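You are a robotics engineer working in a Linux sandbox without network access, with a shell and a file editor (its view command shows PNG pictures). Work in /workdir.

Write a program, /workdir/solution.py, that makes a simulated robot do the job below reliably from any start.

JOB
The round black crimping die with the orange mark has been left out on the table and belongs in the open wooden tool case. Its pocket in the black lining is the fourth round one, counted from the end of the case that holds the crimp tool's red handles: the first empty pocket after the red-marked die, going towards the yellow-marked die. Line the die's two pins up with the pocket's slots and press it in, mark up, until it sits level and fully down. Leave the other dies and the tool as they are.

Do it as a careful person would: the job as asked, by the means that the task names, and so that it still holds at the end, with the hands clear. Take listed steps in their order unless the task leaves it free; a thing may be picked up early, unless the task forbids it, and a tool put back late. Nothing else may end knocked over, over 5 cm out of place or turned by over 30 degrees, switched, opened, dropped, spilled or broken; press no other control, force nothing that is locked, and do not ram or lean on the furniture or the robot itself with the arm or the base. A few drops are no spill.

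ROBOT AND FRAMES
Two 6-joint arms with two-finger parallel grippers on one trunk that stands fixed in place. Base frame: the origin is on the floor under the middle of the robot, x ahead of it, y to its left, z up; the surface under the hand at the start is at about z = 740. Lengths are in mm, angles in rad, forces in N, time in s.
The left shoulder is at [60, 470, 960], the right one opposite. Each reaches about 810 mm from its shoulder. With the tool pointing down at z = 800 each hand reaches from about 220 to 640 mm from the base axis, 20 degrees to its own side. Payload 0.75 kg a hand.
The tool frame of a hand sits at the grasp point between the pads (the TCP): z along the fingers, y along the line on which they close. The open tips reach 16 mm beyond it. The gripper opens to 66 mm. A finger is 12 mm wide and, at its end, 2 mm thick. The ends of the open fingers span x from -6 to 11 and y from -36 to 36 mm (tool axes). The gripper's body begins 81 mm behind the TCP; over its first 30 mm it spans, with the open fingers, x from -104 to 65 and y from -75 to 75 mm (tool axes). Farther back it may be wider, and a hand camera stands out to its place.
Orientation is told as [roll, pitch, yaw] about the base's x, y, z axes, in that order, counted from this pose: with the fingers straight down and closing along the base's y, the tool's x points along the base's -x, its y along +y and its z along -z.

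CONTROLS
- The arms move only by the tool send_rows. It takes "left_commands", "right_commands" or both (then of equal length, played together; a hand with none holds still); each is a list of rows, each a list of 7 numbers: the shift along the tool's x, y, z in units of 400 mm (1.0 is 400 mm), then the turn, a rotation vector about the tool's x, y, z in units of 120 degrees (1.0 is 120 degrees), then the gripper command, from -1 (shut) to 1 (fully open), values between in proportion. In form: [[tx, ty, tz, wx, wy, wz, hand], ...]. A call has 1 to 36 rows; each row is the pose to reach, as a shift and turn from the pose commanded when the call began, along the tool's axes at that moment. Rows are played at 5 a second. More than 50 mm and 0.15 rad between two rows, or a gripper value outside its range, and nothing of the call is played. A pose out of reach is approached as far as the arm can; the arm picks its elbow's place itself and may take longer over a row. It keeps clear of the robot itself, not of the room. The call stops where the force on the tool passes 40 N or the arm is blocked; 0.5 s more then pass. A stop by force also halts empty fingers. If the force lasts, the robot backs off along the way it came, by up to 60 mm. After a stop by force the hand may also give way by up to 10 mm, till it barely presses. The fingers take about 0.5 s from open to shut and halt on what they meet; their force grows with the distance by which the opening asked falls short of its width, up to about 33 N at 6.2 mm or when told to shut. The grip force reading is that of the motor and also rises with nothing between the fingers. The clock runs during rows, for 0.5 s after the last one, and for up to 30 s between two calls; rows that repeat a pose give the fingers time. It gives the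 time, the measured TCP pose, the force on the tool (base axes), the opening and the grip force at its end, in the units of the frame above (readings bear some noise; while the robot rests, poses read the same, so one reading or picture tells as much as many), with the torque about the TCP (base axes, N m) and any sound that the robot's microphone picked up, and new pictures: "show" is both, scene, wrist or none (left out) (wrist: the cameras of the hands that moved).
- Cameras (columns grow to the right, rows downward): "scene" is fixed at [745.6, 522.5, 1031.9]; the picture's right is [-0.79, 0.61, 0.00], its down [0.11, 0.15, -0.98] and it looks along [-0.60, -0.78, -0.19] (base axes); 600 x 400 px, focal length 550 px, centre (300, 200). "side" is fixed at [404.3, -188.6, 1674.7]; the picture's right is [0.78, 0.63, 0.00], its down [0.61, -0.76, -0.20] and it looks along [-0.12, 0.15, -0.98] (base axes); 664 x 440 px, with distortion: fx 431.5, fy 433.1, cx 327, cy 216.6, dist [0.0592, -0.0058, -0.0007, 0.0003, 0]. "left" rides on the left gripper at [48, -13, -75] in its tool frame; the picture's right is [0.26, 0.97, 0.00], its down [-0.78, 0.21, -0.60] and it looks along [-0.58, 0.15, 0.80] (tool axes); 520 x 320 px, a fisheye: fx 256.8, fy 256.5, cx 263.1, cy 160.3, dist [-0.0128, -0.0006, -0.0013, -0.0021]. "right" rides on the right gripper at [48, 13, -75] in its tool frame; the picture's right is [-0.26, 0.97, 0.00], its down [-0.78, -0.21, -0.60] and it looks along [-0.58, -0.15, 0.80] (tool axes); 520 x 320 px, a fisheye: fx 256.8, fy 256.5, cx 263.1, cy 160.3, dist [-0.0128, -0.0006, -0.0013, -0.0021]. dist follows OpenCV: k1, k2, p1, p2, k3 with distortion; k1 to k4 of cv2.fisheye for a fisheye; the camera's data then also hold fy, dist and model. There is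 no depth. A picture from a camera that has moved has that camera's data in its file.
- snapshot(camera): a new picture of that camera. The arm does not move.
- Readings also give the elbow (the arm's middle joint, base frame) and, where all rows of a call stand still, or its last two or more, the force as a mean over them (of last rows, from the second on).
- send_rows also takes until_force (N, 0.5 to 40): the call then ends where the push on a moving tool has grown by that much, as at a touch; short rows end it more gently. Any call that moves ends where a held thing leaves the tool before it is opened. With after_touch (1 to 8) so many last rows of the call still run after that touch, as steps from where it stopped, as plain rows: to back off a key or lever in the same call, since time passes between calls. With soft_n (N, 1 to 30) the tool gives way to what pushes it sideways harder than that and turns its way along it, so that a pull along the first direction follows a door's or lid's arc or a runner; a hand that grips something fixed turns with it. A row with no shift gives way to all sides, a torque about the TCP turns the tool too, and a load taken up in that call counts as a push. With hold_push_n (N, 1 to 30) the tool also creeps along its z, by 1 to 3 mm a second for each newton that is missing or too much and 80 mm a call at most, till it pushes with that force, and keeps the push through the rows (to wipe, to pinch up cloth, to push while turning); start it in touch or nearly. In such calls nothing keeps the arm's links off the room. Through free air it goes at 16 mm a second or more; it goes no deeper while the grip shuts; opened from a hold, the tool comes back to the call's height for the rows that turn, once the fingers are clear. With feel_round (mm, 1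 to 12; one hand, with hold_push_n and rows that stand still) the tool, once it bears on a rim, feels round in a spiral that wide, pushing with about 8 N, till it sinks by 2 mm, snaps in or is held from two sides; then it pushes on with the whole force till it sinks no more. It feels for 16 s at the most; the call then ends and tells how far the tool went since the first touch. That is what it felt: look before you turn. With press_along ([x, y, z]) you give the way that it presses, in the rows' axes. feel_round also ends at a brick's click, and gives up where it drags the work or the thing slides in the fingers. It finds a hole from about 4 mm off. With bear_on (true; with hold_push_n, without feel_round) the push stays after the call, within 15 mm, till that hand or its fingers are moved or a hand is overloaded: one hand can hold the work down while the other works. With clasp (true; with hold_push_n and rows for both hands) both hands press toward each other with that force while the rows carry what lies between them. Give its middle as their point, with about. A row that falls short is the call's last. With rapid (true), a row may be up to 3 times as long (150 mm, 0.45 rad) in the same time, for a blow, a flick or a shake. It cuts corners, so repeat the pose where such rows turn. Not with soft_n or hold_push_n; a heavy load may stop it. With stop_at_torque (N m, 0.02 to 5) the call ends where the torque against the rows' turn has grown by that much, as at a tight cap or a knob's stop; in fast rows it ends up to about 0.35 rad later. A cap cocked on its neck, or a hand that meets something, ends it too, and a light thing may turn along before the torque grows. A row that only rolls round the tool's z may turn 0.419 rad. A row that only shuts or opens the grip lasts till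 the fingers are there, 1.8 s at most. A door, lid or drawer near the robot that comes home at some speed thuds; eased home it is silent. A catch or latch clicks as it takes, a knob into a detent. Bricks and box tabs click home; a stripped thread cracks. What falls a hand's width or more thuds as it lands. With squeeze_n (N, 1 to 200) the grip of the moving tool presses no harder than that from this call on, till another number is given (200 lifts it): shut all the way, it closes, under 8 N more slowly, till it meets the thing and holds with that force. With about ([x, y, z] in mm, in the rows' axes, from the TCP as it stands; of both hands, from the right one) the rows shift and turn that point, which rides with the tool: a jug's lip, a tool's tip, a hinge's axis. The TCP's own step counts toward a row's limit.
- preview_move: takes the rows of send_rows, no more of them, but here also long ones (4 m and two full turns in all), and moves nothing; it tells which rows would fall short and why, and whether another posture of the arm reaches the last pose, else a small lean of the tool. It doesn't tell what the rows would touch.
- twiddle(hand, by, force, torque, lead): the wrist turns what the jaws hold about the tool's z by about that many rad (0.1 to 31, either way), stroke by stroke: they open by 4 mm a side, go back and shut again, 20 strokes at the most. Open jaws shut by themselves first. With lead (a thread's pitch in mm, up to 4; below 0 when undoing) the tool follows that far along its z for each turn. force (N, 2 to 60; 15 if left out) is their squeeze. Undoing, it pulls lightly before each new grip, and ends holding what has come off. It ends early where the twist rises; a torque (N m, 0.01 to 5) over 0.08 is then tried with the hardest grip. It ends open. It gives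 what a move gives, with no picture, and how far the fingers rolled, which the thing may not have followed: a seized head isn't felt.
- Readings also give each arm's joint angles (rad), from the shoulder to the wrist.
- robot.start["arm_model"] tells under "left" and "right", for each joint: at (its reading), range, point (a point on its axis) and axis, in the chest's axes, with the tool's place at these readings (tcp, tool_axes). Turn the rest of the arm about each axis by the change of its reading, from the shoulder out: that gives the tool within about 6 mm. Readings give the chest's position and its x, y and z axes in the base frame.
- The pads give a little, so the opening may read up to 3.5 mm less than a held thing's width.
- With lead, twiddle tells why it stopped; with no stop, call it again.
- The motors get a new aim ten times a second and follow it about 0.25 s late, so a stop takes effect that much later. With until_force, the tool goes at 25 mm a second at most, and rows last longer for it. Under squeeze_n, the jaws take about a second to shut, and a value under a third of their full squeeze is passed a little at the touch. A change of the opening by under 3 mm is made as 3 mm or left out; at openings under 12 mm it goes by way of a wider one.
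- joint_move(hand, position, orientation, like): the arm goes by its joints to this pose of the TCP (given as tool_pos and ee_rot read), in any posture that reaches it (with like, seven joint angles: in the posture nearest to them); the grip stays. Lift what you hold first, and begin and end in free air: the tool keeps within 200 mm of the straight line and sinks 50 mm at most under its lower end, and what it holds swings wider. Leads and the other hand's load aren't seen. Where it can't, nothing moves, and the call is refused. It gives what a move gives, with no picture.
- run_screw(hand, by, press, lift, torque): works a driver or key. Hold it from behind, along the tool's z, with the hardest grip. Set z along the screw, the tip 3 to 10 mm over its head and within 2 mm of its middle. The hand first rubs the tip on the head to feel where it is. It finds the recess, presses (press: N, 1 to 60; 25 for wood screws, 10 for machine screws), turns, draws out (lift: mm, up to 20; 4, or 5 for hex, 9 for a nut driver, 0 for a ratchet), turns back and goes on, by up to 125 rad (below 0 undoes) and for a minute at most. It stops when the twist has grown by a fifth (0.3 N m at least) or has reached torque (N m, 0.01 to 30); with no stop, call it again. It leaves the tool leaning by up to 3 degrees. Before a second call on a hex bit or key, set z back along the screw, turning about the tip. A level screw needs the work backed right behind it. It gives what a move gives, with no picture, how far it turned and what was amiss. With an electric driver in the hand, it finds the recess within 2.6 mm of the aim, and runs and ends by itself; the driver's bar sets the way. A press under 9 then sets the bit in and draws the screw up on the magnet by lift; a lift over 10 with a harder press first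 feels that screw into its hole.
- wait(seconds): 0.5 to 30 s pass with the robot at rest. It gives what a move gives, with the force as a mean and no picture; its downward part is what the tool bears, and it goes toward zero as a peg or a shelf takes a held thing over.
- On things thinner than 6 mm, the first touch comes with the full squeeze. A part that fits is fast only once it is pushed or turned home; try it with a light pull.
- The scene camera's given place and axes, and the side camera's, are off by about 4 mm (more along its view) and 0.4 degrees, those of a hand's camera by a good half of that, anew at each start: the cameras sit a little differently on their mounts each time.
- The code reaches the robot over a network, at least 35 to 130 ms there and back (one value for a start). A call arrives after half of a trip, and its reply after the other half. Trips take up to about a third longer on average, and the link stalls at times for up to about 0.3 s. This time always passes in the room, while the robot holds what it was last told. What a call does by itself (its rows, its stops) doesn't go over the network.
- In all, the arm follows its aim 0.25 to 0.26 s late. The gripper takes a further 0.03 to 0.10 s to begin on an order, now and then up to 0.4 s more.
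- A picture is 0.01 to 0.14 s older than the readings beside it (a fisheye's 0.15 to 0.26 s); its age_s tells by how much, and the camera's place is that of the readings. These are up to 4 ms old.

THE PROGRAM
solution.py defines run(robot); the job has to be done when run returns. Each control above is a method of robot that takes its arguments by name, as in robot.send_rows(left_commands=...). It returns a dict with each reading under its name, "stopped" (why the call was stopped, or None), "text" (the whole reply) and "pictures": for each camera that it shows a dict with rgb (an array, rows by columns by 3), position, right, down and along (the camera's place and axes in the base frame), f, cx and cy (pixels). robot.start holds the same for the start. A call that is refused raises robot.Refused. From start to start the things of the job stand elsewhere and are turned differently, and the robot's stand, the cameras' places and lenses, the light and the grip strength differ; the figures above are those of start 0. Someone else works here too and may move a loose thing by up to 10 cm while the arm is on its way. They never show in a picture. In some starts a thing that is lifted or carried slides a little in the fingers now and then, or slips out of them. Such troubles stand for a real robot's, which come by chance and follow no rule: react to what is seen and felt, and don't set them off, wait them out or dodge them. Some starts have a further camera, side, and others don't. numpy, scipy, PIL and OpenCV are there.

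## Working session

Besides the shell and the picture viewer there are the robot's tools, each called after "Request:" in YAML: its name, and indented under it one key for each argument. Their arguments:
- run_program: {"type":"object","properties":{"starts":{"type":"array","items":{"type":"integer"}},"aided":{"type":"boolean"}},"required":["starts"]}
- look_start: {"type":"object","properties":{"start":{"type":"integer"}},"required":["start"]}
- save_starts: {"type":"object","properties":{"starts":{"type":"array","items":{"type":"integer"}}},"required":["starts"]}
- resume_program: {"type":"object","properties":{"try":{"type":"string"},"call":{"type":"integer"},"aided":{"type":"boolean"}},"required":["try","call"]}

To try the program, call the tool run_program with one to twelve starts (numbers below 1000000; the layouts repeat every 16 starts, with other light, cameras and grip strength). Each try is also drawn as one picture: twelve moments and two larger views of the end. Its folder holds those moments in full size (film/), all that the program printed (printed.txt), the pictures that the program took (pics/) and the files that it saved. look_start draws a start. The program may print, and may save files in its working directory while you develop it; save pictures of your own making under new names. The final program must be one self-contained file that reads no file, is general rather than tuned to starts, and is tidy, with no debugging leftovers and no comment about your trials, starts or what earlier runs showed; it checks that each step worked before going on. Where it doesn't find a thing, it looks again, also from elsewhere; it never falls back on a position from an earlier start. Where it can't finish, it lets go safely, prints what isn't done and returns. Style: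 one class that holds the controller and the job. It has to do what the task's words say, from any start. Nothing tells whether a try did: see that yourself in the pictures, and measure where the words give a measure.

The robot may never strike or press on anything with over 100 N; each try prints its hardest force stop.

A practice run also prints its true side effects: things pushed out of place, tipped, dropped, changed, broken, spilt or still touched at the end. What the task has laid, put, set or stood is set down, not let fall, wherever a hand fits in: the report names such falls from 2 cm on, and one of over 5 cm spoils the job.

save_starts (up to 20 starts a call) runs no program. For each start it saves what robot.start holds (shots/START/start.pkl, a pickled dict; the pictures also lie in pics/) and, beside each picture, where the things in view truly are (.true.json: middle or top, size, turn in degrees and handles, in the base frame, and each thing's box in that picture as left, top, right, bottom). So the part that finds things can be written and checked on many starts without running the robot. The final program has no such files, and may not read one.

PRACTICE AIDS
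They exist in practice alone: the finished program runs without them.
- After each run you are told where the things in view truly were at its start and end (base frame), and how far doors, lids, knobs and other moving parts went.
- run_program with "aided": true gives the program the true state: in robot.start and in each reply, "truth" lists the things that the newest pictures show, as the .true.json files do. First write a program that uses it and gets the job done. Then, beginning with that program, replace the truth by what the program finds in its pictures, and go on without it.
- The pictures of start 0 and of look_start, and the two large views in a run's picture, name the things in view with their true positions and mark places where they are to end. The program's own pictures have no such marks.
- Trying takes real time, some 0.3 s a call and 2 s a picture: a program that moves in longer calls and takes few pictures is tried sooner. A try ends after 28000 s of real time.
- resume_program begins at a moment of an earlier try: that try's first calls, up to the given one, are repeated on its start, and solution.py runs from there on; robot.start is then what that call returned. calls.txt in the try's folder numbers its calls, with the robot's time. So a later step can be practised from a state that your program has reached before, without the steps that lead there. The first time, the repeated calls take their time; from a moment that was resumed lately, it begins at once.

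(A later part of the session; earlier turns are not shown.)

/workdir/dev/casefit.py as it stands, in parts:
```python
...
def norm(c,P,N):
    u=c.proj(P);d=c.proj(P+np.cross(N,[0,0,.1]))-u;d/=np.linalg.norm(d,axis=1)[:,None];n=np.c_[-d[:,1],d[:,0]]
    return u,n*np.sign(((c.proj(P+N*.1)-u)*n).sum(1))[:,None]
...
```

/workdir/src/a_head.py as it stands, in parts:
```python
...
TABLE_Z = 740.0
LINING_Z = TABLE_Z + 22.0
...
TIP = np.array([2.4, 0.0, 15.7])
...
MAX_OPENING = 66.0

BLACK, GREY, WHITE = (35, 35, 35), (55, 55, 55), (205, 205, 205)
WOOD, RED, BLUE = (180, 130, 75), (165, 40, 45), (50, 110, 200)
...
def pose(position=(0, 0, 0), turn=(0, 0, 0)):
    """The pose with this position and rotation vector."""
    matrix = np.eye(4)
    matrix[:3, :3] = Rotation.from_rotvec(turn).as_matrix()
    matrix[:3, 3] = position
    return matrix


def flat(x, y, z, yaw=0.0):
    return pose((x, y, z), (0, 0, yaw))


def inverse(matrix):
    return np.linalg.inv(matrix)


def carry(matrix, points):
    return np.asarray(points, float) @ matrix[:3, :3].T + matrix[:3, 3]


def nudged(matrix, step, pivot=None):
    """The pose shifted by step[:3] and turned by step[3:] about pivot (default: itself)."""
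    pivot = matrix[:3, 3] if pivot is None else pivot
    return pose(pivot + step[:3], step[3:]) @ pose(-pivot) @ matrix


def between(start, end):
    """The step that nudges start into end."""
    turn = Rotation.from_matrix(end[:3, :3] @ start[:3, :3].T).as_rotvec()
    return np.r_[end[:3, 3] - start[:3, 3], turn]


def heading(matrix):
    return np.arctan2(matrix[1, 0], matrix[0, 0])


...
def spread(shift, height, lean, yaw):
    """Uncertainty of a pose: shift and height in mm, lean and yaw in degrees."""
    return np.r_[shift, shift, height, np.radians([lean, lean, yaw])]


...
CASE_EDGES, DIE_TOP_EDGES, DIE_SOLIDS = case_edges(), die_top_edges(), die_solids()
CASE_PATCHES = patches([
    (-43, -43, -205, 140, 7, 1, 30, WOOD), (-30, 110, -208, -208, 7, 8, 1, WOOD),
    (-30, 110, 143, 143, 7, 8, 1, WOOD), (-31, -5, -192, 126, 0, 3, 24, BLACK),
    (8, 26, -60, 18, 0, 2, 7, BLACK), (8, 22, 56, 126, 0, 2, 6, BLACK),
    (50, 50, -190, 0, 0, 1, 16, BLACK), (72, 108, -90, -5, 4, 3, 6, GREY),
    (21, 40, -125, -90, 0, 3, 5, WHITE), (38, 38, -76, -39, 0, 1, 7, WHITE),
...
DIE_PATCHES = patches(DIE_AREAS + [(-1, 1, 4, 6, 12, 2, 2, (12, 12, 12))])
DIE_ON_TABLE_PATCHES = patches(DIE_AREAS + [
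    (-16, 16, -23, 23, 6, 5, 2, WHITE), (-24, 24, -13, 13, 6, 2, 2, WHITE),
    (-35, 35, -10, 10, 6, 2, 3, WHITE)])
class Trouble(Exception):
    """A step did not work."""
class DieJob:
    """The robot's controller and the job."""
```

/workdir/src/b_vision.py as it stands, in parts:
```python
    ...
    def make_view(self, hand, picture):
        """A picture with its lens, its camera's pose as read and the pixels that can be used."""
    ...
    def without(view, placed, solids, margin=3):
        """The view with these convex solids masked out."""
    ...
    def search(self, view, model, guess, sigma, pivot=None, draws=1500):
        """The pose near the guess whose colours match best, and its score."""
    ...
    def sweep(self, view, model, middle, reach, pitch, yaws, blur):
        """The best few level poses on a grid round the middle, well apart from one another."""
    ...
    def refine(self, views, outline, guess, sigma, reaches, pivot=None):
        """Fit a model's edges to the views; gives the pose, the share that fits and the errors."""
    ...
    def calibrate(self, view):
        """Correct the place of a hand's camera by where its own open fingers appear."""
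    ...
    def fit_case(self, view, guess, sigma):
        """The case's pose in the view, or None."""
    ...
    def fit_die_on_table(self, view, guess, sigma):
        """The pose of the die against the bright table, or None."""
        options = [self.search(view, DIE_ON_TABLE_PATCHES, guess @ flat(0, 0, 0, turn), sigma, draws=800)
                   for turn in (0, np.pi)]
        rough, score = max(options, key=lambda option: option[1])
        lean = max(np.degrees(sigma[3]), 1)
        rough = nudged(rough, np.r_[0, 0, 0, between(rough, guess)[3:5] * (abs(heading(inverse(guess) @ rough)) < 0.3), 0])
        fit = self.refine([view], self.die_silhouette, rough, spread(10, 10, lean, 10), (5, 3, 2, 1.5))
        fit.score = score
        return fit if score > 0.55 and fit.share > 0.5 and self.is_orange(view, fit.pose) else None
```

```bash
cd /workdir; cat > src/c_arm.py <<'E'
    # ---- moving

    def opening(self, hand):
        return self.reading[hand + '_opening']

    def read_pose(self, hand):
        placed = pose(self.reading[hand + '_tool_pos'])
        placed[:3, :3] = Rotation.from_euler('xyz', self.reading[hand + '_ee_rot']).as_matrix() @ DOWN[:3, :3]
        return placed

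    def tool(self, hand):
        """The tool's pose, with its lean and height put right by what its camera saw."""
        return nudged(self.read_pose(hand), self.arms[hand].error)

    def level(self, view, seen, height):
        """Learn the hand's error from a thing that truly lies level at this height; gives its pose."""
        arm = self.arms[view.hand]
        turn = np.cross(seen[:3, 2], (0, 0, 1))
        step = np.r_[0, 0, 0, turn * np.arcsin(np.linalg.norm(turn)) / (np.linalg.norm(turn) + 1e-12)]
        seen = nudged(seen, step, view.tool[:3, 3])
        step[2] = height - seen[2, 3]
        view.tool = nudged(view.tool, step)
        view.camera = view.tool @ self.mount[view.hand]
        arm.error = between(self.read_pose(view.hand), view.tool)
        return flat(seen[0, 3], seen[1, 3], height, heading(seen))

    @staticmethod
    def make_arm(model, chest):
        used = [0, 1, 3, 4, 5, 6]
        home = pose(np.add(model['tcp'], chest))
        home[:3, :3] = Rotation.from_matrix(np.transpose(model['tool_axes'])).as_matrix()
        axes, points = np.array(model['axis'])[used], np.array(model['point'])[used] + chest
        angles = np.array(model['at'])[used]
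        return SimpleNamespace(
            used=used, home=home, at=angles, limits=np.array(model['range'])[used], points=points,
            axes=axes / np.linalg.norm(axes, axis=1, keepdims=True), shoulder=points[1],
            wrist=carry(inverse(home), points[4]),
            span=np.linalg.norm(points[2] - points[1]) + np.linalg.norm(points[4] - points[2]),
            aim=home, sag=np.zeros(6), error=np.zeros(6), grip=MAX_OPENING)

    @staticmethod
    def forward(arm, angles):
        """The tool's pose at these joint angles, and its Jacobian."""
        turns = Rotation.from_rotvec(arm.axes * (angles - arm.at)[:, None]).as_matrix()
        turned, shift, axes, points = np.eye(3), np.zeros(3), [], []
        for turn, axis, point in zip(turns, arm.axes, arm.points):
            axes.append(turned @ axis)
            points.append(turned @ point + shift)
            shift = shift + turned @ (point - turn @ point)
            turned = turned @ turn
        placed = np.vstack([np.c_[turned, shift], [0, 0, 0, 1]]) @ arm.home
        return placed, np.vstack([np.cross(axes, placed[:3, 3] - np.array(points)).T, np.transpose(axes)])

    def solve(self, arm, target, angles):
        """The joint angles near the given ones that bring the tool to the target, or None."""
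        scale = np.r_[1, 1, 1, 200, 200, 200]
        for _ in range(60):
            placed, jacobian = self.forward(arm, angles)
            miss, jacobian = between(placed, target) * scale, jacobian * scale[:, None]
            if np.abs(miss).max() < 0.01:
                return angles
            step = np.linalg.solve(jacobian.T @ jacobian + np.eye(6), jacobian.T @ miss)
            angles = angles + step * min(1, 0.25 / np.abs(step).max())
        return None

    def angles(self, hand):
        arm = self.arms[hand]
        read = np.array(self.reading[hand + '_joint angles'])[arm.used]
        exact = self.solve(arm, self.read_pose(hand), read)
        return read if exact is None else exact

    def stretch(self, hand, target):
        """How far the wrist stays short of the arm's full span with the tool at the target."""
        arm = self.arms[hand]
        return arm.span - np.linalg.norm(carry(nudged(target, -arm.error), arm.wrist) - arm.shoulder)

    def posture(self, hand, target, spare=SPARE):
        """Joint angles for the target, well inside the arm's range, or None."""
        arm = self.arms[hand]
        if self.stretch(hand, target) < spare:
            return None
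        target = nudged(target, -arm.error)
        seed = arm.at.copy()
        turn = between(arm.home, flat(0, 0, 0, heading(target @ DOWN)) @ DOWN)[5]
        seed[5] += turn * np.sign(arm.axes[5, 2])
        angles = self.solve(arm, target, seed)
        if angles is None:
            return None
        angles[5] = (angles[5] + np.pi) % (2 * np.pi) - np.pi
        inside = np.all((angles > arm.limits[:, 0] + 0.1) & (angles < arm.limits[:, 1] - 0.1))
        return angles if inside and angles[4] > 0.2 and abs(angles[3]) < 1.5 else None

    def leaned(self, hand, target, spare=SPARE):
        """The target, leaned towards the shoulder as far as is needed to reach it."""
        outwards = target[:3, 3] - self.arms[hand].shoulder
        axis = np.cross(outwards, (0, 0, 1)) / np.hypot(*outwards[:2])
        for angle in np.radians(np.arange(0, 50, 2)):
            tried = nudged(target, np.r_[0, 0, 0, axis * angle])
            if self.stretch(hand, tried) >= spare:
                return tried
        raise Trouble('the %s hand cannot reach that far' % hand)

    def send(self, hand, aims, **options):
        """Play commanded poses; gives why the robot stopped, or None."""
        arm = self.arms[hand]
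        for first in range(0, len(aims), 20):
            part = aims[first:first + 20]
            steps = [between(np.eye(4), inverse(arm.aim) @ aim) / ROW_UNITS for aim in part]
            rows = [[*map(float, step), 2 * arm.grip / MAX_OPENING - 1] for step in steps]
            self.reading = self.robot.send_rows(**{hand + '_commands': rows}, **options)
            arm.aim = part[-1]
            if self.reading['stopped']:
                arm.aim = self.forward(arm, self.angles(hand) + arm.sag)[0]
                return self.reading['stopped']
        return None

    def follow(self, hand, path, free=True):
        """Go through these joint angles, leading each joint by what its friction holds back."""
        arm = self.arms[hand]
        last = self.angles(hand)
        commanded = self.solve(arm, arm.aim, last)
        lead = np.zeros(6) if commanded is None else commanded - last
        aims, sense, origin = [], np.zeros(6), last
        for angles in path:
            moved = np.abs(angles - origin) > 0.001
            sense = np.where(moved, np.sign(angles - origin), sense)
            origin = np.where(moved, angles, origin)
            wanted = np.where(moved, arm.sag + sense * DEAD_BAND, lead)
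            if abs(wanted[1] - lead[1]) > 0.5 * DEAD_BAND[1]:
                aims.append(self.forward(arm, last + wanted)[0])
            lead, last = wanted, angles
            aims.append(self.forward(arm, angles + lead)[0])
        before = self.angles(hand)
        stopped = self.send(hand, aims + aims[-1:])
        if free and not stopped:
            now = self.angles(hand)
            ran = (now - before) * sense > 0.004
            arm.sag += ran * SAG_GAIN * (last + lead - now - sense * DEAD_BAND - arm.sag)
        return stopped

    def move(self, hand, target, pace=25.0, free=True):
        """Bring the tool to the target on a nearly straight line, at pace mm a row."""
        arm = self.arms[hand]
        start, first = self.read_pose(hand), self.angles(hand)
        end = nudged(target, -arm.error)
        near = np.linalg.norm(between(start, end)[3:]) < 0.3 and self.stretch(hand, target) > 2
        final = self.solve(arm, end, first) if near else self.posture(hand, target, 2)
        if final is None:
            raise Trouble('the %s hand cannot reach that pose' % hand)
        turn = max(np.abs(final - first)[3:].max(), np.linalg.norm(between(start, end)[3:]))
        count = int(max(np.linalg.norm(end[:3, 3] - start[:3, 3]) / pace, turn / min(0.1, 0.008 * pace))) + 1
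        path = []
        for share in np.arange(1, count + 1) / count:
            angles = first + share * (final - first)
            placed = self.forward(arm, angles)[0]
            wrist = (1 - share) * carry(start, arm.wrist) + share * carry(end, arm.wrist)
            placed[:2, 3] += (wrist - carry(placed, arm.wrist))[:2]
            placed[2, 3] = (1 - share) * start[2, 3] + share * end[2, 3]
            straight = self.solve(arm, placed, angles)
            path.append(angles if straight is None else straight)
        return self.follow(hand, path, free)

    def settle(self, hand, target, pace=25.0, within=3.0, tries=3):
        """Move, and correct until the tool reads within so many mm of the target."""
        for _ in range(tries):
            stopped = self.move(hand, target, pace)
            if stopped:
                raise Trouble('the %s hand was stopped: %s' % (hand, stopped))
            if np.linalg.norm(between(self.tool(hand), target)[:3]) < within:
                return

    def travel(self, hand, target, height, pace=25.0):
        """Rise to the height, cross over and come down to the target."""
        here = self.tool(hand)
        if here[2, 3] < height - 5:
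            self.settle(hand, self.leaned(hand, raised(here, height - here[2, 3]), 4), pace, 6.0)
        if target[2, 3] < height - 5:
            self.settle(hand, self.leaned(hand, raised(target, height - target[2, 3]), 4), pace, 8.0)
        self.settle(hand, target, pace)

    def set_grip(self, hand, opening):
        arm = self.arms[hand]
        arm.grip = opening
        self.send(hand, [arm.aim] * 4)

    def look(self, hand):
        return self.make_view(hand, self.robot.snapshot(camera=hand)['pictures'][hand])

E
python3 - <<'E'
import re
p='/workdir/src/a_head.py'; s=open(p).read()
s=s.replace('''BLACK, GREY, WHITE''','''ROW_UNITS = np.r_[[400.0] * 3, [np.radians(120)] * 3]
DOWN = np.diag([-1.0, 1.0, -1.0, 1.0])
SPARE = 13.0  # of the arm's span that is kept in hand
DEAD_BAND = np.array([0.002, 0.017, 0.005, 0.003, 0.003, 0.003])  # of each joint, either way
SAG_GAIN = np.array([0.4, 1.0, 0.5, 0.4, 0.4, 0.4])

BLACK, GREY, WHITE''',1)
s=s.replace('''def inverse(matrix):''','''def raised(matrix, height):
    return pose((0, 0, height)) @ matrix


def grasp(yaw, lean, height):
    """The tool's pose in the die frame, fingertips at this height, leaning to its camera's side."""
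    return flat(0, 0, height, yaw) @ pose(turn=(0, -lean, 0)) @ DOWN @ pose(-TIP)


def inverse(matrix):''',1)
open(p,'w').write(s)
p='/workdir/src/b_vision.py'; s=open(p).read()
s=s.replace('''        lean = max(np.degrees(sigma[3]), 1)
        rough = nudged(rough, np.r_[0, 0, 0, between(rough, guess)[3:5] * (abs(heading(inverse(guess) @ rough)) < 0.3), 0])
        fit = self.refine([view], self.die_silhouette, rough, spread(10, 10, lean, 10), (5, 3, 2, 1.5))
''','''        rough = flat(*rough[:3, 3], heading(rough))
        fit = self.refine([view], self.die_silhouette, rough, np.r_[10, 10, 10, sigma[3:5], 0.2], (5, 3, 2, 1.5))
''')
open(p,'w').write(s)
E
cat > src/d_job.py <<'E'
    # ---- the job

    def __init__(self, robot):
        self.robot = robot
        self.reading = robot.start
        self.random = np.random.default_rng(0)
        self.calibrated = set()
        self.arms, self.mount, self.case = {}, {}, {}
        for hand in ('left', 'right'):
            self.arms[hand] = self.make_arm(robot.start['arm_model'][hand], robot.start['chest position'])
            picture = robot.start['pictures'][hand]
            camera = pose(picture['position'])
            camera[:3, :3] = Rotation.from_matrix(
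                np.transpose([picture['right'], picture['down'], picture['along']])).as_matrix()
            self.mount[hand] = inverse(self.read_pose(hand)) @ camera

    def see_case(self, view, sigma=spread(6, 6, 2, 2)):
        fit = self.fit_case(view, self.case[view.hand], sigma)
        if fit is None:
            raise Trouble('case not seen')
        self.case[view.hand] = self.level(view, fit.pose, LINING_Z)
        self.say('case', view.hand, desc(self.case[view.hand]), 'share %.2f n %d score %.2f' % (fit.share, fit.count, fit.score), 'err', np.degrees(self.arms[view.hand].error[3:]), self.arms[view.hand].error[2].round(1), 'tip', carry(inverse(self.case[view.hand]) @ view.tool, TIP))
        return self.case[view.hand]

    def see_die_on_table(self, view, guess, sigma):
        fit = self.fit_die_on_table(view, guess, sigma)
        if fit is None:
            raise Trouble('die not seen')
        die = self.level(view, fit.pose, TABLE_Z)
        self.say('die', desc(die), 'share %.2f n %d score %.2f' % (fit.share, fit.count, fit.score), 'err', np.degrees(self.arms[view.hand].error[3:]), self.arms[view.hand].error[2].round(1), 'tip', carry(inverse(die) @ view.tool, TIP))
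        return die

    def fit_die_top(self, view, guess, sigma, fine):
        rough, score = self.search(view, DIE_PATCHES, guess, sigma, draws=800)
        rough = nudged(rough, between(rough, guess) * (sigma < spread(.5, .5, .5, .5)))
        fit = self.refine([view], lambda *_: DIE_TOP_EDGES, rough, fine, (4, 3, 2, 1.5))
        self.say('die top', 'share %.2f n %d score %.2f' % (fit.share, fit.count, score), fit.error[:3].round(2).tolist(), np.degrees(fit.error[3:]))
        return fit.pose

    def plan(self, die):
        best = None
        for y, yaw in product((-102, -88, -72, -55, -37, -20), np.radians(np.arange(45, 136, 15))):
            spot = flat(31, y, 0, yaw)
            left = [(3 * lean + 0.15 * abs(heading(flat(0, 0, 0, yaw + side))), lean, side) for lean in np.radians([0, 5, 10, 15, 20, 25]) for side in (0, np.pi)
                    if self.stretch('left', self.case['left'] @ spot @ grasp(side, lean, 5.5)) > SPARE]
            right = [lean for lean in np.radians(np.arange(0, 46, 5))
                     if self.stretch('right', self.case['right'] @ spot @ grasp(0, lean, 4)) > SPARE + 3]
            if not left or not right:
                continue
            for side in (0, np.pi):
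                for lean in np.radians(np.arange(0, 46, 5)):
                    if lean < right[0] or (lean > 0.2 and abs(heading(die @ flat(0, 0, 0, side))) > np.radians(75)):
                        continue
                    cost = min(left)[0] + lean + 2 * max(lean - 0.55, 0) + 0.1 * abs(heading(die @ flat(0, 0, 0, side)))
                    if (best is None or cost < best[0]) and self.posture('right', die @ grasp(side, lean, 4)) is not None:
                        best = (cost, side, lean, spot @ flat(0, 0, 0, side), min(left)[2] + side, min(left)[1])
        return best

    def do(self):
        start = self.robot.start['pictures']
        view = self.make_view('left', start['left'])
        self.case['left'] = self.sweep(view, CASE_PATCHES, np.array([450, 100, LINING_Z]), 260, 13, np.radians(np.arange(-40, 41, 8)), 3)[0]
        case = self.see_case(view, spread(10, 10, 3, 4))
        self.case['right'] = case
        self.settle('left', self.leaned('left', case @ flat(0, -40, 140) @ grasp(0, 0.5, 0)))
        self.say('calib', self.calibrate(self.look('left')), self.mount['left'][:3, 3])
        self.settle('left', self.leaned('left', case @ flat(-10, -20, 70) @ grasp(0, 0, 0)))
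        case = self.see_case(self.look('left'))
        self.travel('left', flat(380, 280, 950) @ DOWN, 900)
        view = self.make_view('right', start['right'])
        die = self.sweep(view, DIE_ON_TABLE_PATCHES, np.array([550, -250, TABLE_Z]), 260, 7, np.radians(np.arange(0, 360, 30)), 1.5)[0]
        self.settle('right', self.leaned('right', flat(die[0, 3] - 30, die[1, 3], TABLE_Z + 110) @ DOWN))
        view = self.look('right')
        self.say('calib', self.calibrate(view), self.mount['right'][:3, 3])
        view = self.look('right')
        die = self.sweep(view, DIE_ON_TABLE_PATCHES, die[:3, 3], 140, 7, np.radians(np.arange(0, 360, 30)), 2.5)[0]
        die = self.see_die_on_table(view, die, spread(5, 8, 2, 15))
        cost, side, lean, spot, lside, llean = self.plan(die)
        self.say('plan', np.degrees([side, lean, lside, llean]), desc(spot))
        grip = grasp(side, lean, 4.5)
        for back in (50, 20, 0):
            self.settle('right', die @ grip @ pose((0, 0, -back)), 20 if back > 30 else 6, 2.0)
            die = self.see_die_on_table(self.look('right'), die, spread(5, 5, 2, 4))
        self.set_grip('right', 0)
        self.say('opening', self.opening('right'), self.reading['right_gripper_force'])
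        view = self.look('right')
        held = inverse(view.tool) @ self.fit_die_on_table(view, die, spread(3, 3, 2, 4)).pose
        self.say('held', desc(inverse(held)))
        self.settle('right', raised(self.tool('right'), 40), 8)
        view = self.look('right')
        held = inverse(view.tool) @ self.fit_die_on_table(view, view.tool @ held, spread(3, 3, 2, 4)).pose
        self.say('held', desc(inverse(held)))
        for height, sigma in ((30, spread(15, 10, 3, 4)), (12, spread(5, 5, 2, 2)), (5, spread(3, 3, 1, 1))):
            self.settle('right', self.case['right'] @ raised(spot, height) @ inverse(held), 15 if height > 20 else 5, 2.0)
            view = self.look('right')
            self.see_case(self.without(view, view.tool @ held, DIE_SOLIDS), sigma)
            self.say('die in case', desc(inverse(self.case['right']) @ self.tool('right') @ held))
        self.move('right', self.case['right'] @ raised(spot, -4) @ inverse(held), 3, free=False)
        self.say('die in case', desc(inverse(self.case['right']) @ self.tool('right') @ held))
        self.look('right')
        self.set_grip('right', 42)
        self.look('right')
        self.settle('right', self.tool('right') @ pose((0, 0, -40)), 8)
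        self.look('right')
        self.travel('right', flat(400, -300, 950) @ DOWN, 860)
        self.set_grip('left', 42)
        grip = grasp(lside, llean, 5.5)
        for back, sigma in ((60, spread(8, 8, 3, 3)), (20, spread(4, 4, 2, 2)), (0, spread(3, 3, 1, 1))):
            self.settle('left', self.case['left'] @ spot @ grip @ pose((0, 0, -back)), 25 if back > 30 else 6, 1.5)
            view = self.look('left')
            masked = self.without(view, self.case['left'] @ spot, DIE_SOLIDS)
            case = self.see_case(masked, sigma)
            view.tool, view.camera = masked.tool, masked.camera
            spot = inverse(case) @ self.fit_die_top(view, case @ spot, spread(3, .1, .1, 5), spread(3, .05, .05, 5))
            self.say('spot', desc(spot))
        self.set_grip('left', 0)
        self.say('opening', self.opening('left'), self.reading['left_gripper_force'])
        view = self.look('left')
        masked = self.without(view, self.case['left'] @ spot, DIE_SOLIDS)
        case = self.see_case(masked, sigma)
        view.tool, view.camera = masked.tool, masked.camera
        held = inverse(view.tool) @ self.fit_die_top(view, case @ spot, spread(2, .1, .1, 3), spread(3, .05, .05, 5))
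        self.say('held', desc(inverse(held)))
        self.settle('left', raised(self.tool('left'), 18), 5)
        goal = flat(0.2, 0, 0, -lside)
        for height in (18, 8, 3, 3, 3):
            self.settle('left', self.case['left'] @ raised(goal, height) @ inverse(held), 10 if height > 10 else 3, 0.8, 4)
            view = self.look('left')
            self.say('held now', desc(inverse(self.fit_die_top(view, view.tool @ held, spread(1, 1, 1, 1), spread(2, 2, 3, 3))) @ view.tool))
            self.see_case(self.without(view, view.tool @ held, DIE_SOLIDS), spread(5, 5, 2, 2))
            now = inverse(self.case['left']) @ self.tool('left') @ held
            self.say('die in case', desc(now))
            if height == 3 and np.hypot(now[0, 3], now[1, 3]) < 0.8:
                break
        self.move('left', self.case['left'] @ raised(goal, -7) @ inverse(held), 2, free=False)
        view = self.look('left')
        self.see_case(self.without(view, view.tool @ held, DIE_SOLIDS), spread(3, 3, 1, 1))
        self.say('die in case', desc(inverse(self.case['left']) @ self.tool('left') @ held))
        self.set_grip('left', 37)
        self.look('left')
        self.settle('left', raised(self.tool('left'), 30), 5)
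        self.see_case(self.look('left'))
        self.set_grip('left', 0)
        press = grasp(0, 0, 0)
        for height in (15, 6):
            self.settle('left', self.case['left'] @ raised(press, height), 4, 1.5)
            self.see_case(self.look('left'))
        for depth in (5, 15, 25):
            self.move('left', self.case['left'] @ raised(press, -depth), 3, free=False)
            self.say('press', self.reading['left_ft_force'])
            self.see_case(self.look('left'))
        self.settle('left', self.case['left'] @ raised(press, 50), 5)
        self.set_grip('left', 66)
        self.see_case(self.look('left'))


def run(robot):
    DieJob(robot).do()
E
cat > dev/wrap.py <<'E'


import pickle, traceback, time
np.set_printoptions(suppress=True, linewidth=200, precision=1)
def desc(T): return '%s rpy %s' % (T[:3, 3], Rotation.from_matrix(T[:3, :3]).as_euler('xyz', degrees=True))
class Spy:
    def __init__(s, robot):
        s.r = robot; s.start = robot.start; s.Refused = robot.Refused; s.log = [('start', robot.start, None)]; s.job = None; s.lastT = None; s.n = 0
    def __getattr__(s, name):
        def call(**kw):
            rep = getattr(s.r, name)(**kw); s.n += 1
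            j = s.job
            s.log.append((name, dict(rep), dict(kw=kw, case=dict(j.case), mount=dict(j.mount), error={h: a.error.copy() for h, a in j.arms.items()}, aim={h: a.aim.copy() for h, a in j.arms.items()}, sag={h: a.sag.copy() for h, a in j.arms.items()})))
            if rep.get('stopped'): print('   STOP', s.n, rep['stopped'], '|', rep['text'][:0])
            for l in rep['text'].split('\n'):
                if 'sound' in l or 'hear' in l: print('   SOUND', s.n, l)
            for t in rep.get('truth') or []:
                if t['name'] == 'orange marked die':
                    k = (t['centre'], t['yaw'], t['tilt'], t['foot_top_z'])
                    if k != s.lastT: print('   TRUE', s.n, *k)
                    s.lastT = k
            return rep
        return call
def run(robot):
    spy = Spy(robot)
    DieJob.say = lambda self, *a: print(spy.n, *a)
    try:
        job = DieJob(spy); spy.job = job
        job.do()
    except Exception:
        traceback.print_exc(limit=-3, file=__import__('sys').stdout)
    finally:
        pickle.dump(spy.log, open('log.pkl', 'wb'))
E
cat > mk.sh <<'E'
cd /workdir; cat src/a_head.py src/b_vision.py src/c_arm.py src/d_job.py $1 > solution.py; python3 -m py_compile solution.py; rm -rf __pycache__
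E
bash mk.sh dev/wrap.py
```

```text
(no output)
```

Request:
run_program:
  starts: [1]
  aided: true

```text
start 1: the program ran to its end; ended at 20 s after 15 calls; force stops 0; side effects: none; picture: runs/004_start1/film.png
truly, at the start (base frame, mm): orange marked die middle [513.0, -208.0, 746.0], turned 55.0 degrees; fourth die pocket top [390.0, 177.0, 751.0], turned -90.0 degrees; red marked die middle [391.0, 213.0, 757.0], turned -90.0 degrees; yellow marked die middle [390.0, 102.0, 757.0], turned -90.0 degrees; crimp tool case middle [427.0, 145.0, 755.0], turned -90.0 degrees; crimp tool handle middle [439.0, 233.0, 759.0], turned to -0.0 degrees (shut 0.0, open 13.0); crimp gauge middle [466.0, 210.0, 753.0], turned -84.0 degrees; crimp tool middle [472.0, 145.0, 759.0], turned -90.0 degrees; locator die middle [382.0, 63.0, 757.0], turned -90.0 degrees; instruction sheet middle [586.0, 134.0, 824.0], its own corners [[642.0, -8.0, 876.0], [641.0, 276.0, 876.0], [530.0, 276.0, 772.0], [530.0, -8.0, 773.0]], 76% lying open; case lid middle [592.0, 144.0, 821.0], turned to 137.0 degrees (shut 0.0, open 137.0); crimp ram middle [455.0, 46.0, 758.0], slid to -0.0 (shut 0.0, open 4.0); spare screw packet middle [417.0, 28.0, 757.0], turned -90.0 degrees; test phone plug middle [416.0, 342.0, 749.0], turned -90.0 degrees; small hex key middle [393.0, -2.0, 752.0], turned -90.0 degrees; test phone cord middle [425.0, 379.0, 769.0]
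truly, at the end (base frame, mm): orange marked die middle [479.0, -272.0, 746.0], turned 59.0 degrees; fourth die pocket top [390.0, 177.0, 751.0], turned -90.0 degrees; crimp tool handle middle [439.0, 233.0, 759.0], turned to -0.0 degrees (shut 0.0, open 13.0); red marked die middle [391.0, 213.0, 757.0], turned -90.0 degrees; test phone cord middle [425.0, 379.0, 769.0]; test phone plug middle [416.0, 342.0, 749.0], turned -90.0 degrees; test set power switch middle [631.0, -366.0, 889.0], turned to -14.0 degrees (shut -14.0, open 14.0); crimp gauge middle [466.0, 210.0, 753.0], turned -84.0 degrees; phone hook switch middle [500.0, 390.0, 780.0], slid to 0.0 (shut 0.0, open 8.0); small hex key middle [393.0, -2.0, 752.0], turned -90.0 degrees; phone carton middle [493.0, 379.0, 775.0], turned -90.0 degrees; test phone middle [501.0, 386.0, 771.0], turned -90.0 degrees; crimp tool case middle [427.0, 145.0, 755.0], turned -90.0 degrees; spare screw packet middle [417.0, 28.0, 757.0], turned -90.0 degrees; crimp ram middle [455.0, 46.0, 758.0], slid to -0.0 (shut 0.0, open 4.0); yellow marked die middle [390.0, 102.0, 757.0], turned -90.0 degrees
truly, parts that move: crimp tool handle turns from 0 (shut) to 13 (open) degrees: -0 at the start, -0 to -0 on the way, -0 at the end; case lid turns from 0 (shut) to 137 (open) degrees: 137 at the start, 137 to 137 on the way, 137 at the end; crimp ram slides from 0 (shut) to 4 (open) mm: -0 at the start, -0 to -0 on the way, -0 at the end; phone hook switch slides from 0 (shut) to 8 (open) mm: 0 at the start, 0 to 0 on the way, 0 at the end; carton lid turns from 0 (shut) to 240 (open) degrees: 238.7 at the start, 238.7 to 238.7 on the way, 238.7 at the end; test set power switch turns from -14 (shut) to 14 (open) degrees: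 -14 at the start, -14 to -14 on the way, -14 at the end
0 case left [384.9 174.9 762. ] rpy [ 0.   0.  -1.3] share 0.97 n 427 score 0.87 err [ 2.6 -1.7  0. ] -0.6 tip [ -4.7  -5.2 198.9]
   TRUE 1 [513.0, -208.0, 746.0] 55.0 0 [740.0, 752.0]
2 calib True [ 46.3 -13.1 -75.8]
5 case left [388.  174.3 762. ] rpy [ 0.   0.  -0.4] share 0.95 n 324 score 0.83 err [ 2.2 -1.2 -0. ] -2.0 tip [-13.1 -19.1  67.1]
12 calib True [ 48.4  10.7 -74. ]
13 die [ 518.8 -207.4  740. ] rpy [  0.    0.  -38.7] share 0.79 n 110 score 0.93 err [-1.2  0.7  0. ] 2.5 tip [-12.9 -21.5  95.6]
13 plan [ 0. 15.  0.  0.] [  31. -102.    0.] rpy [ 0.  0. 60.]
   TRUE 14 [479.0, -272.0, 746.0] 59.0 0 [740.0, 752.0]
Traceback (most recent call last):
  File "solution.py", line 828, in run
    job.do()
    ~~~~~~^^
  File "solution.py", line 724, in do
    die = self.see_die_on_table(self.look('right'), die, spread(5, 5, 2, 4))
  File "solution.py", line 669, in see_die_on_table
    raise Trouble('die not seen')
<run_path>.Trouble: die not seen
```

```bash
cd /workdir && ls . src dev runs && cat mk.sh && cat src/a_head.py
```

```text
.:
dev
mk.sh
ov.py
pics
runs
shots
solution.py
src
start0

dev:
a1.py
a2.py
a3.py
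a4.py
ba.pkl
ba.py
ba2.pkl
ba2.py
ba3.pkl
ba3.py
base.py
cam.py
case.pkl
casefit.py
diefit.py
e1.py
e2.py
e2r.py
fingerfit.py
kin.py
mont.py
off.py
t1.py
wrap.py

runs:
002_start0
003_start1
004_start1

src:
a_head.py
b_vision.py
c_arm.py
d_job.py
cd /workdir; cat src/a_head.py src/b_vision.py src/c_arm.py src/d_job.py $1 > solution.py; python3 -m py_compile solution.py; rm -rf __pycache__
"""Put the orange-marked crimping die back into its pocket in the tool case.

The joint readings are some degrees off, so each hand steers by its own camera:
models of the fingers, the die and the case are fitted to its pictures. No hand
reaches both the die and the pocket, so the right hand sets the die down on the
flat strip of the lining, and the left hand takes it from there, lowers it into
the pocket and presses it home.

Lengths are in mm, angles in rad, poses are 4 x 4 matrices.
Die frame: origin under its middle, x along the pins towards the mark, z up.
Case frame: origin in the middle of the die's pocket at the level of the lining,
x towards the hinge, y towards the red handles, z up.
"""
from itertools import product
from types import SimpleNamespace

import cv2
import numpy as np
from scipy.spatial.transform import Rotation

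TABLE_Z = 740.0
LINING_Z = TABLE_Z + 22.0
POCKET_DEPTH = 11.0
DIE_HEIGHT = 12.0
DIE_WIDTH = 30.0
DIE_FACE = [(13.6, 9.6), (8.1, 15.0), (-8.1, 15.0), (-13.6, 9.6),
            (-13.6, -9.6), (-8.1, -15.0), (8.1, -15.0), (13.6, -9.6)]
PIN_RADIUS, PIN_END = 3.9, 27.0
DIE_MARK = (9.07, 0.15)
DIE_HOLES = [(5.0, 2.7), (-5.0, 1.5)]

# The row of pockets from the handles' end: middle, and whether it is empty.
POCKETS = [(1.7, 111.4, True), (1.2, 74.7, True), (0.4, 36.6, False), (0.0, 0.0, True),
           (-0.5, -36.9, True), (-1.0, -74.6, False), (-1.6, -113.0, False)]
RED_MARK, YELLOW_MARK = (9.8, 36.6), (8.5, -74.6)
LABELS = [(17.35, 43.4, -129.2, -86.3), (34.85, 41.0, -79.15, -18.2)]

# One finger in the tool frame, with y counted outwards from its gripping edge.
TIP = np.array([2.4, 0.0, 15.7])
FINGER_EDGES = [((13.4, 13.9, -10.6), (8.4, 3.5, 13.8), 12),
                ((4.6, 0.0, 15.75), (0.3, 0.0, 15.6), 5),
                ((-2.3, 0.3, 12.3), (-16.0, 4.05, -25.0), 14)]
FINGER_BULK = [(6, 0, 15.8), (-1.2, 0, 15.6), (8, 2.5, 16), (13.7, 14.5, -12), (30, 3, -30),
               (31, 26, -33), (36, 5, -45), (36, 32, -50), (-30, 8, -62), (20, 60, -62)]
MAX_OPENING = 66.0

ROW_UNITS = np.r_[[400.0] * 3, [np.radians(120)] * 3]
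DOWN = np.diag([-1.0, 1.0, -1.0, 1.0])
SPARE = 13.0  # of the arm's span that is kept in hand
DEAD_BAND = np.array([0.002, 0.017, 0.005, 0.003, 0.003, 0.003])  # of each joint, either way
SAG_GAIN = np.array([0.4, 1.0, 0.5, 0.4, 0.4, 0.4])

BLACK, GREY, WHITE = (35, 35, 35), (55, 55, 55), (205, 205, 205)
WOOD, RED, BLUE = (180, 130, 75), (165, 40, 45), (50, 110, 200)
YELLOW, ORANGE = (180, 175, 50), (200, 110, 35)


def pose(position=(0, 0, 0), turn=(0, 0, 0)):
    """The pose with this position and rotation vector."""
    matrix = np.eye(4)
    matrix[:3, :3] = Rotation.from_rotvec(turn).as_matrix()
    matrix[:3, 3] = position
    return matrix


def flat(x, y, z, yaw=0.0):
    return pose((x, y, z), (0, 0, yaw))


def raised(matrix, height):
    return pose((0, 0, height)) @ matrix


def grasp(yaw, lean, height):
    """The tool's pose in the die frame, fingertips at this height, leaning to its camera's side."""
    return flat(0, 0, height, yaw) @ pose(turn=(0, -lean, 0)) @ DOWN @ pose(-TIP)


def inverse(matrix):
    return np.linalg.inv(matrix)


def carry(matrix, points):
    return np.asarray(points, float) @ matrix[:3, :3].T + matrix[:3, 3]


def nudged(matrix, step, pivot=None):
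    """The pose shifted by step[:3] and turned by step[3:] about pivot (default: itself)."""
    pivot = matrix[:3, 3] if pivot is None else pivot
    return pose(pivot + step[:3], step[3:]) @ pose(-pivot) @ matrix


def between(start, end):
    """The step that nudges start into end."""
    turn = Rotation.from_matrix(end[:3, :3] @ start[:3, :3].T).as_rotvec()
    return np.r_[end[:3, 3] - start[:3, 3], turn]


def heading(matrix):
    return np.arctan2(matrix[1, 0], matrix[0, 0])


def tilt(matrix):
    return np.arccos(np.clip(matrix[2, 2], -1, 1))


def spread(shift, height, lean, yaw):
    """Uncertainty of a pose: shift and height in mm, lean and yaw in degrees."""
    return np.r_[shift, shift, height, np.radians([lean, lean, yaw])]


def project(view, points):
    """Pixels of these points in a fisheye view."""
    local = (points - view.camera[:3, 3].astype(points.dtype)) @ view.camera[:3, :3].astype(points.dtype)
    radius = np.hypot(local[..., 0], local[..., 1]) + 1e-9
    angle = np.arctan2(radius, local[..., 2])
    squared = np.minimum(angle, 1.5) ** 2
    k1, k2, k3, k4 = view.dist
    bent = angle * (1 + squared * (k1 + squared * (k2 + squared * (k3 + squared * k4))))
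    return local[..., :2] * (bent / radius)[..., None] * view.focal + view.centre


def sample(image, pixels, smooth=cv2.INTER_LINEAR):
    """The image's values at a 2-D array of pixels; zero outside it."""
    return cv2.remap(image, pixels.astype(np.float32), None, smooth)


def tones(rgb):
    """Brightness and two colour differences, with the dark tones lifted."""
    red, green, blue = np.moveaxis(np.sqrt(np.asarray(rgb, np.float32)), -1, 0)
    return np.stack([(red + green + blue) / 3, 1.5 * (red - green), 1.5 * (green - blue)], -1)


def patches(areas):
    """Sample points and their tones for areas (x0, x1, y0, y1, z, nx, ny, colour)."""
    points, colours = [], []
    for x0, x1, y0, y1, z, nx, ny, colour in areas:
        grid = list(product(np.linspace(x0, x1, nx), np.linspace(y0, y1, ny), [z]))
        points += grid
        colours += [colour] * len(grid)
    return np.array(points, np.float32), tones(colours)


def edge(start, end, count, channel=0):
    """Rows of point, direction and image channel; seen from above, brighter to the right."""
    start, end = np.array(start, float), np.array(end, float)
    direction = (end - start) / np.linalg.norm(end - start)
    return np.c_[np.linspace(start, end, count), np.tile(direction, (count, 1)), np.full(count, channel)]


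def loop(corners, z, pitch, margin):
    """Edges round a polygon: brighter inside if its corners run clockwise."""
    rows = []
    for start, end in zip(corners, np.roll(corners, -1, axis=0)):
        start, end = np.r_[start, z], np.r_[end, z]
        length = np.linalg.norm(end - start)
        inset = (end - start) / length * min(margin, 0.45 * length)
        rows.append(edge(start + inset, end - inset, int(max(length - 2 * margin, 0) / pitch) + 1))
    return np.vstack(rows)


def bright_box(x0, x1, y0, y1, z, pitch):
    return loop([(x0, y0), (x0, y1), (x1, y1), (x1, y0)], z, pitch, 1.3)


def mark_edges(middle, z):
    x, y = middle
    return bright_box(x - 2.28, x + 2.28, y - 4.93, y + 4.93, z, 0.9)


def case_edges():
    rows = [bright_box(*label, 0.0, 2.5) for label in LABELS]
    rows += [mark_edges(RED_MARK, 0.8), mark_edges(YELLOW_MARK, 0.8),
             edge((44.4, 5, 0), (44.4, -75, 0), 14)]
    for x, y, empty in POCKETS:
        half = [(31.15, 5.55), (15.25, 5.55), (15.25, 16.35),
                (-15.25, 16.35), (-15.25, 5.55), (-28.2, 5.55)]
        rim = loop(half + [(a, -b) for a, b in half[::-1]], -0.6, 2.2, 2.4)
        keep = (rim[:, 0] < (32 if -80 < y < 10 else 16)) & (empty | (np.abs(rim[:, 0]) > 28))
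        rows.append(rim[keep] + [x, y, 0, 0, 0, 0, 0])
    return np.vstack(rows)


def case_walls(eye):
    """Those edges of the wooden walls that stand out when seen from eye."""
    rows = []
    if eye[0] < -40:
        rows.append(edge((-38.9, 130, 6.9), (-38.9, -190, 6.9), 54))
    if eye[0] < -52:
        rows.append(edge((-47.4, -120, -22), (-47.4, 60, -22), 20, 1))
    if eye[1] > -200:
        rows.append(edge((110, -212.4, 6.9), (-35, -212.4, 6.9), 20, 1))
    if eye[1] < 135:
        rows.append(edge((-35, 147.6, 6.9), (110, 147.6, 6.9), 20, 1))
    return rows


def die_top_edges():
    rows = [mark_edges(DIE_MARK, DIE_HEIGHT)]
    for y, radius in DIE_HOLES:
        angles = np.arange(0, 2 * np.pi, 1.0 / radius)
        rows.append(np.array([(radius * np.cos(a), y + radius * np.sin(a), DIE_HEIGHT,
                               -np.sin(a), np.cos(a), 0, 0) for a in angles]))
    return np.vstack(rows)


def die_solids():
    """The corners of the die's body and of its two pins."""
    ring = [(PIN_RADIUS * np.cos(a), DIE_HEIGHT / 2 + PIN_RADIUS * np.sin(a))
            for a in np.arange(16) * np.pi / 8]
    body = [(x, y, z) for x, y in DIE_FACE for z in (0, DIE_HEIGHT)]
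    pins = [[(side * x, y, z) for x in (12.5, PIN_END) for y, z in ring] for side in (1, -1)]
    return [np.array(corners, float) for corners in [body] + pins]


CASE_EDGES, DIE_TOP_EDGES, DIE_SOLIDS = case_edges(), die_top_edges(), die_solids()
CASE_PATCHES = patches([
    (-43, -43, -205, 140, 7, 1, 30, WOOD), (-30, 110, -208, -208, 7, 8, 1, WOOD),
    (-30, 110, 143, 143, 7, 8, 1, WOOD), (-31, -5, -192, 126, 0, 3, 24, BLACK),
    (8, 26, -60, 18, 0, 2, 7, BLACK), (8, 22, 56, 126, 0, 2, 6, BLACK),
    (50, 50, -190, 0, 0, 1, 16, BLACK), (72, 108, -90, -5, 4, 3, 6, GREY),
    (21, 40, -125, -90, 0, 3, 5, WHITE), (38, 38, -76, -39, 0, 1, 7, WHITE),
    (37, 39, -31, -22, 0, 2, 4, BLUE), (52, 52, 20, 60, 4, 1, 5, RED),
    (45, 45, 70, 112, 4, 1, 5, RED), (103, 103, 28, 115, 4, 1, 9, RED),
    (9, 10.6, 34, 39, 1, 2, 4, RED), (7.7, 9.3, -77, -72, 1, 2, 4, YELLOW),
    (126, 126, -190, 125, 8, 1, 14, WHITE)])
DIE_AREAS = [(8, 10, -3, 3, 12, 2, 4, ORANGE), (-10, 2, -10, 10, 12, 4, 5, GREY),
             (8, 8, -10, 10, 12, 1, 2, GREY), (19, 24, 0, 0, 7, 3, 1, GREY),
             (-24, -19, 0, 0, 7, 3, 1, GREY)]
DIE_PATCHES = patches(DIE_AREAS + [(-1, 1, 4, 6, 12, 2, 2, (12, 12, 12))])
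DIE_ON_TABLE_PATCHES = patches(DIE_AREAS + [
    (-16, 16, -23, 23, 6, 5, 2, WHITE), (-24, 24, -13, 13, 6, 2, 2, WHITE),
    (-35, 35, -10, 10, 6, 2, 3, WHITE)])


class Trouble(Exception):
    """A step did not work."""


class DieJob:
    """The robot's controller and the job."""
```

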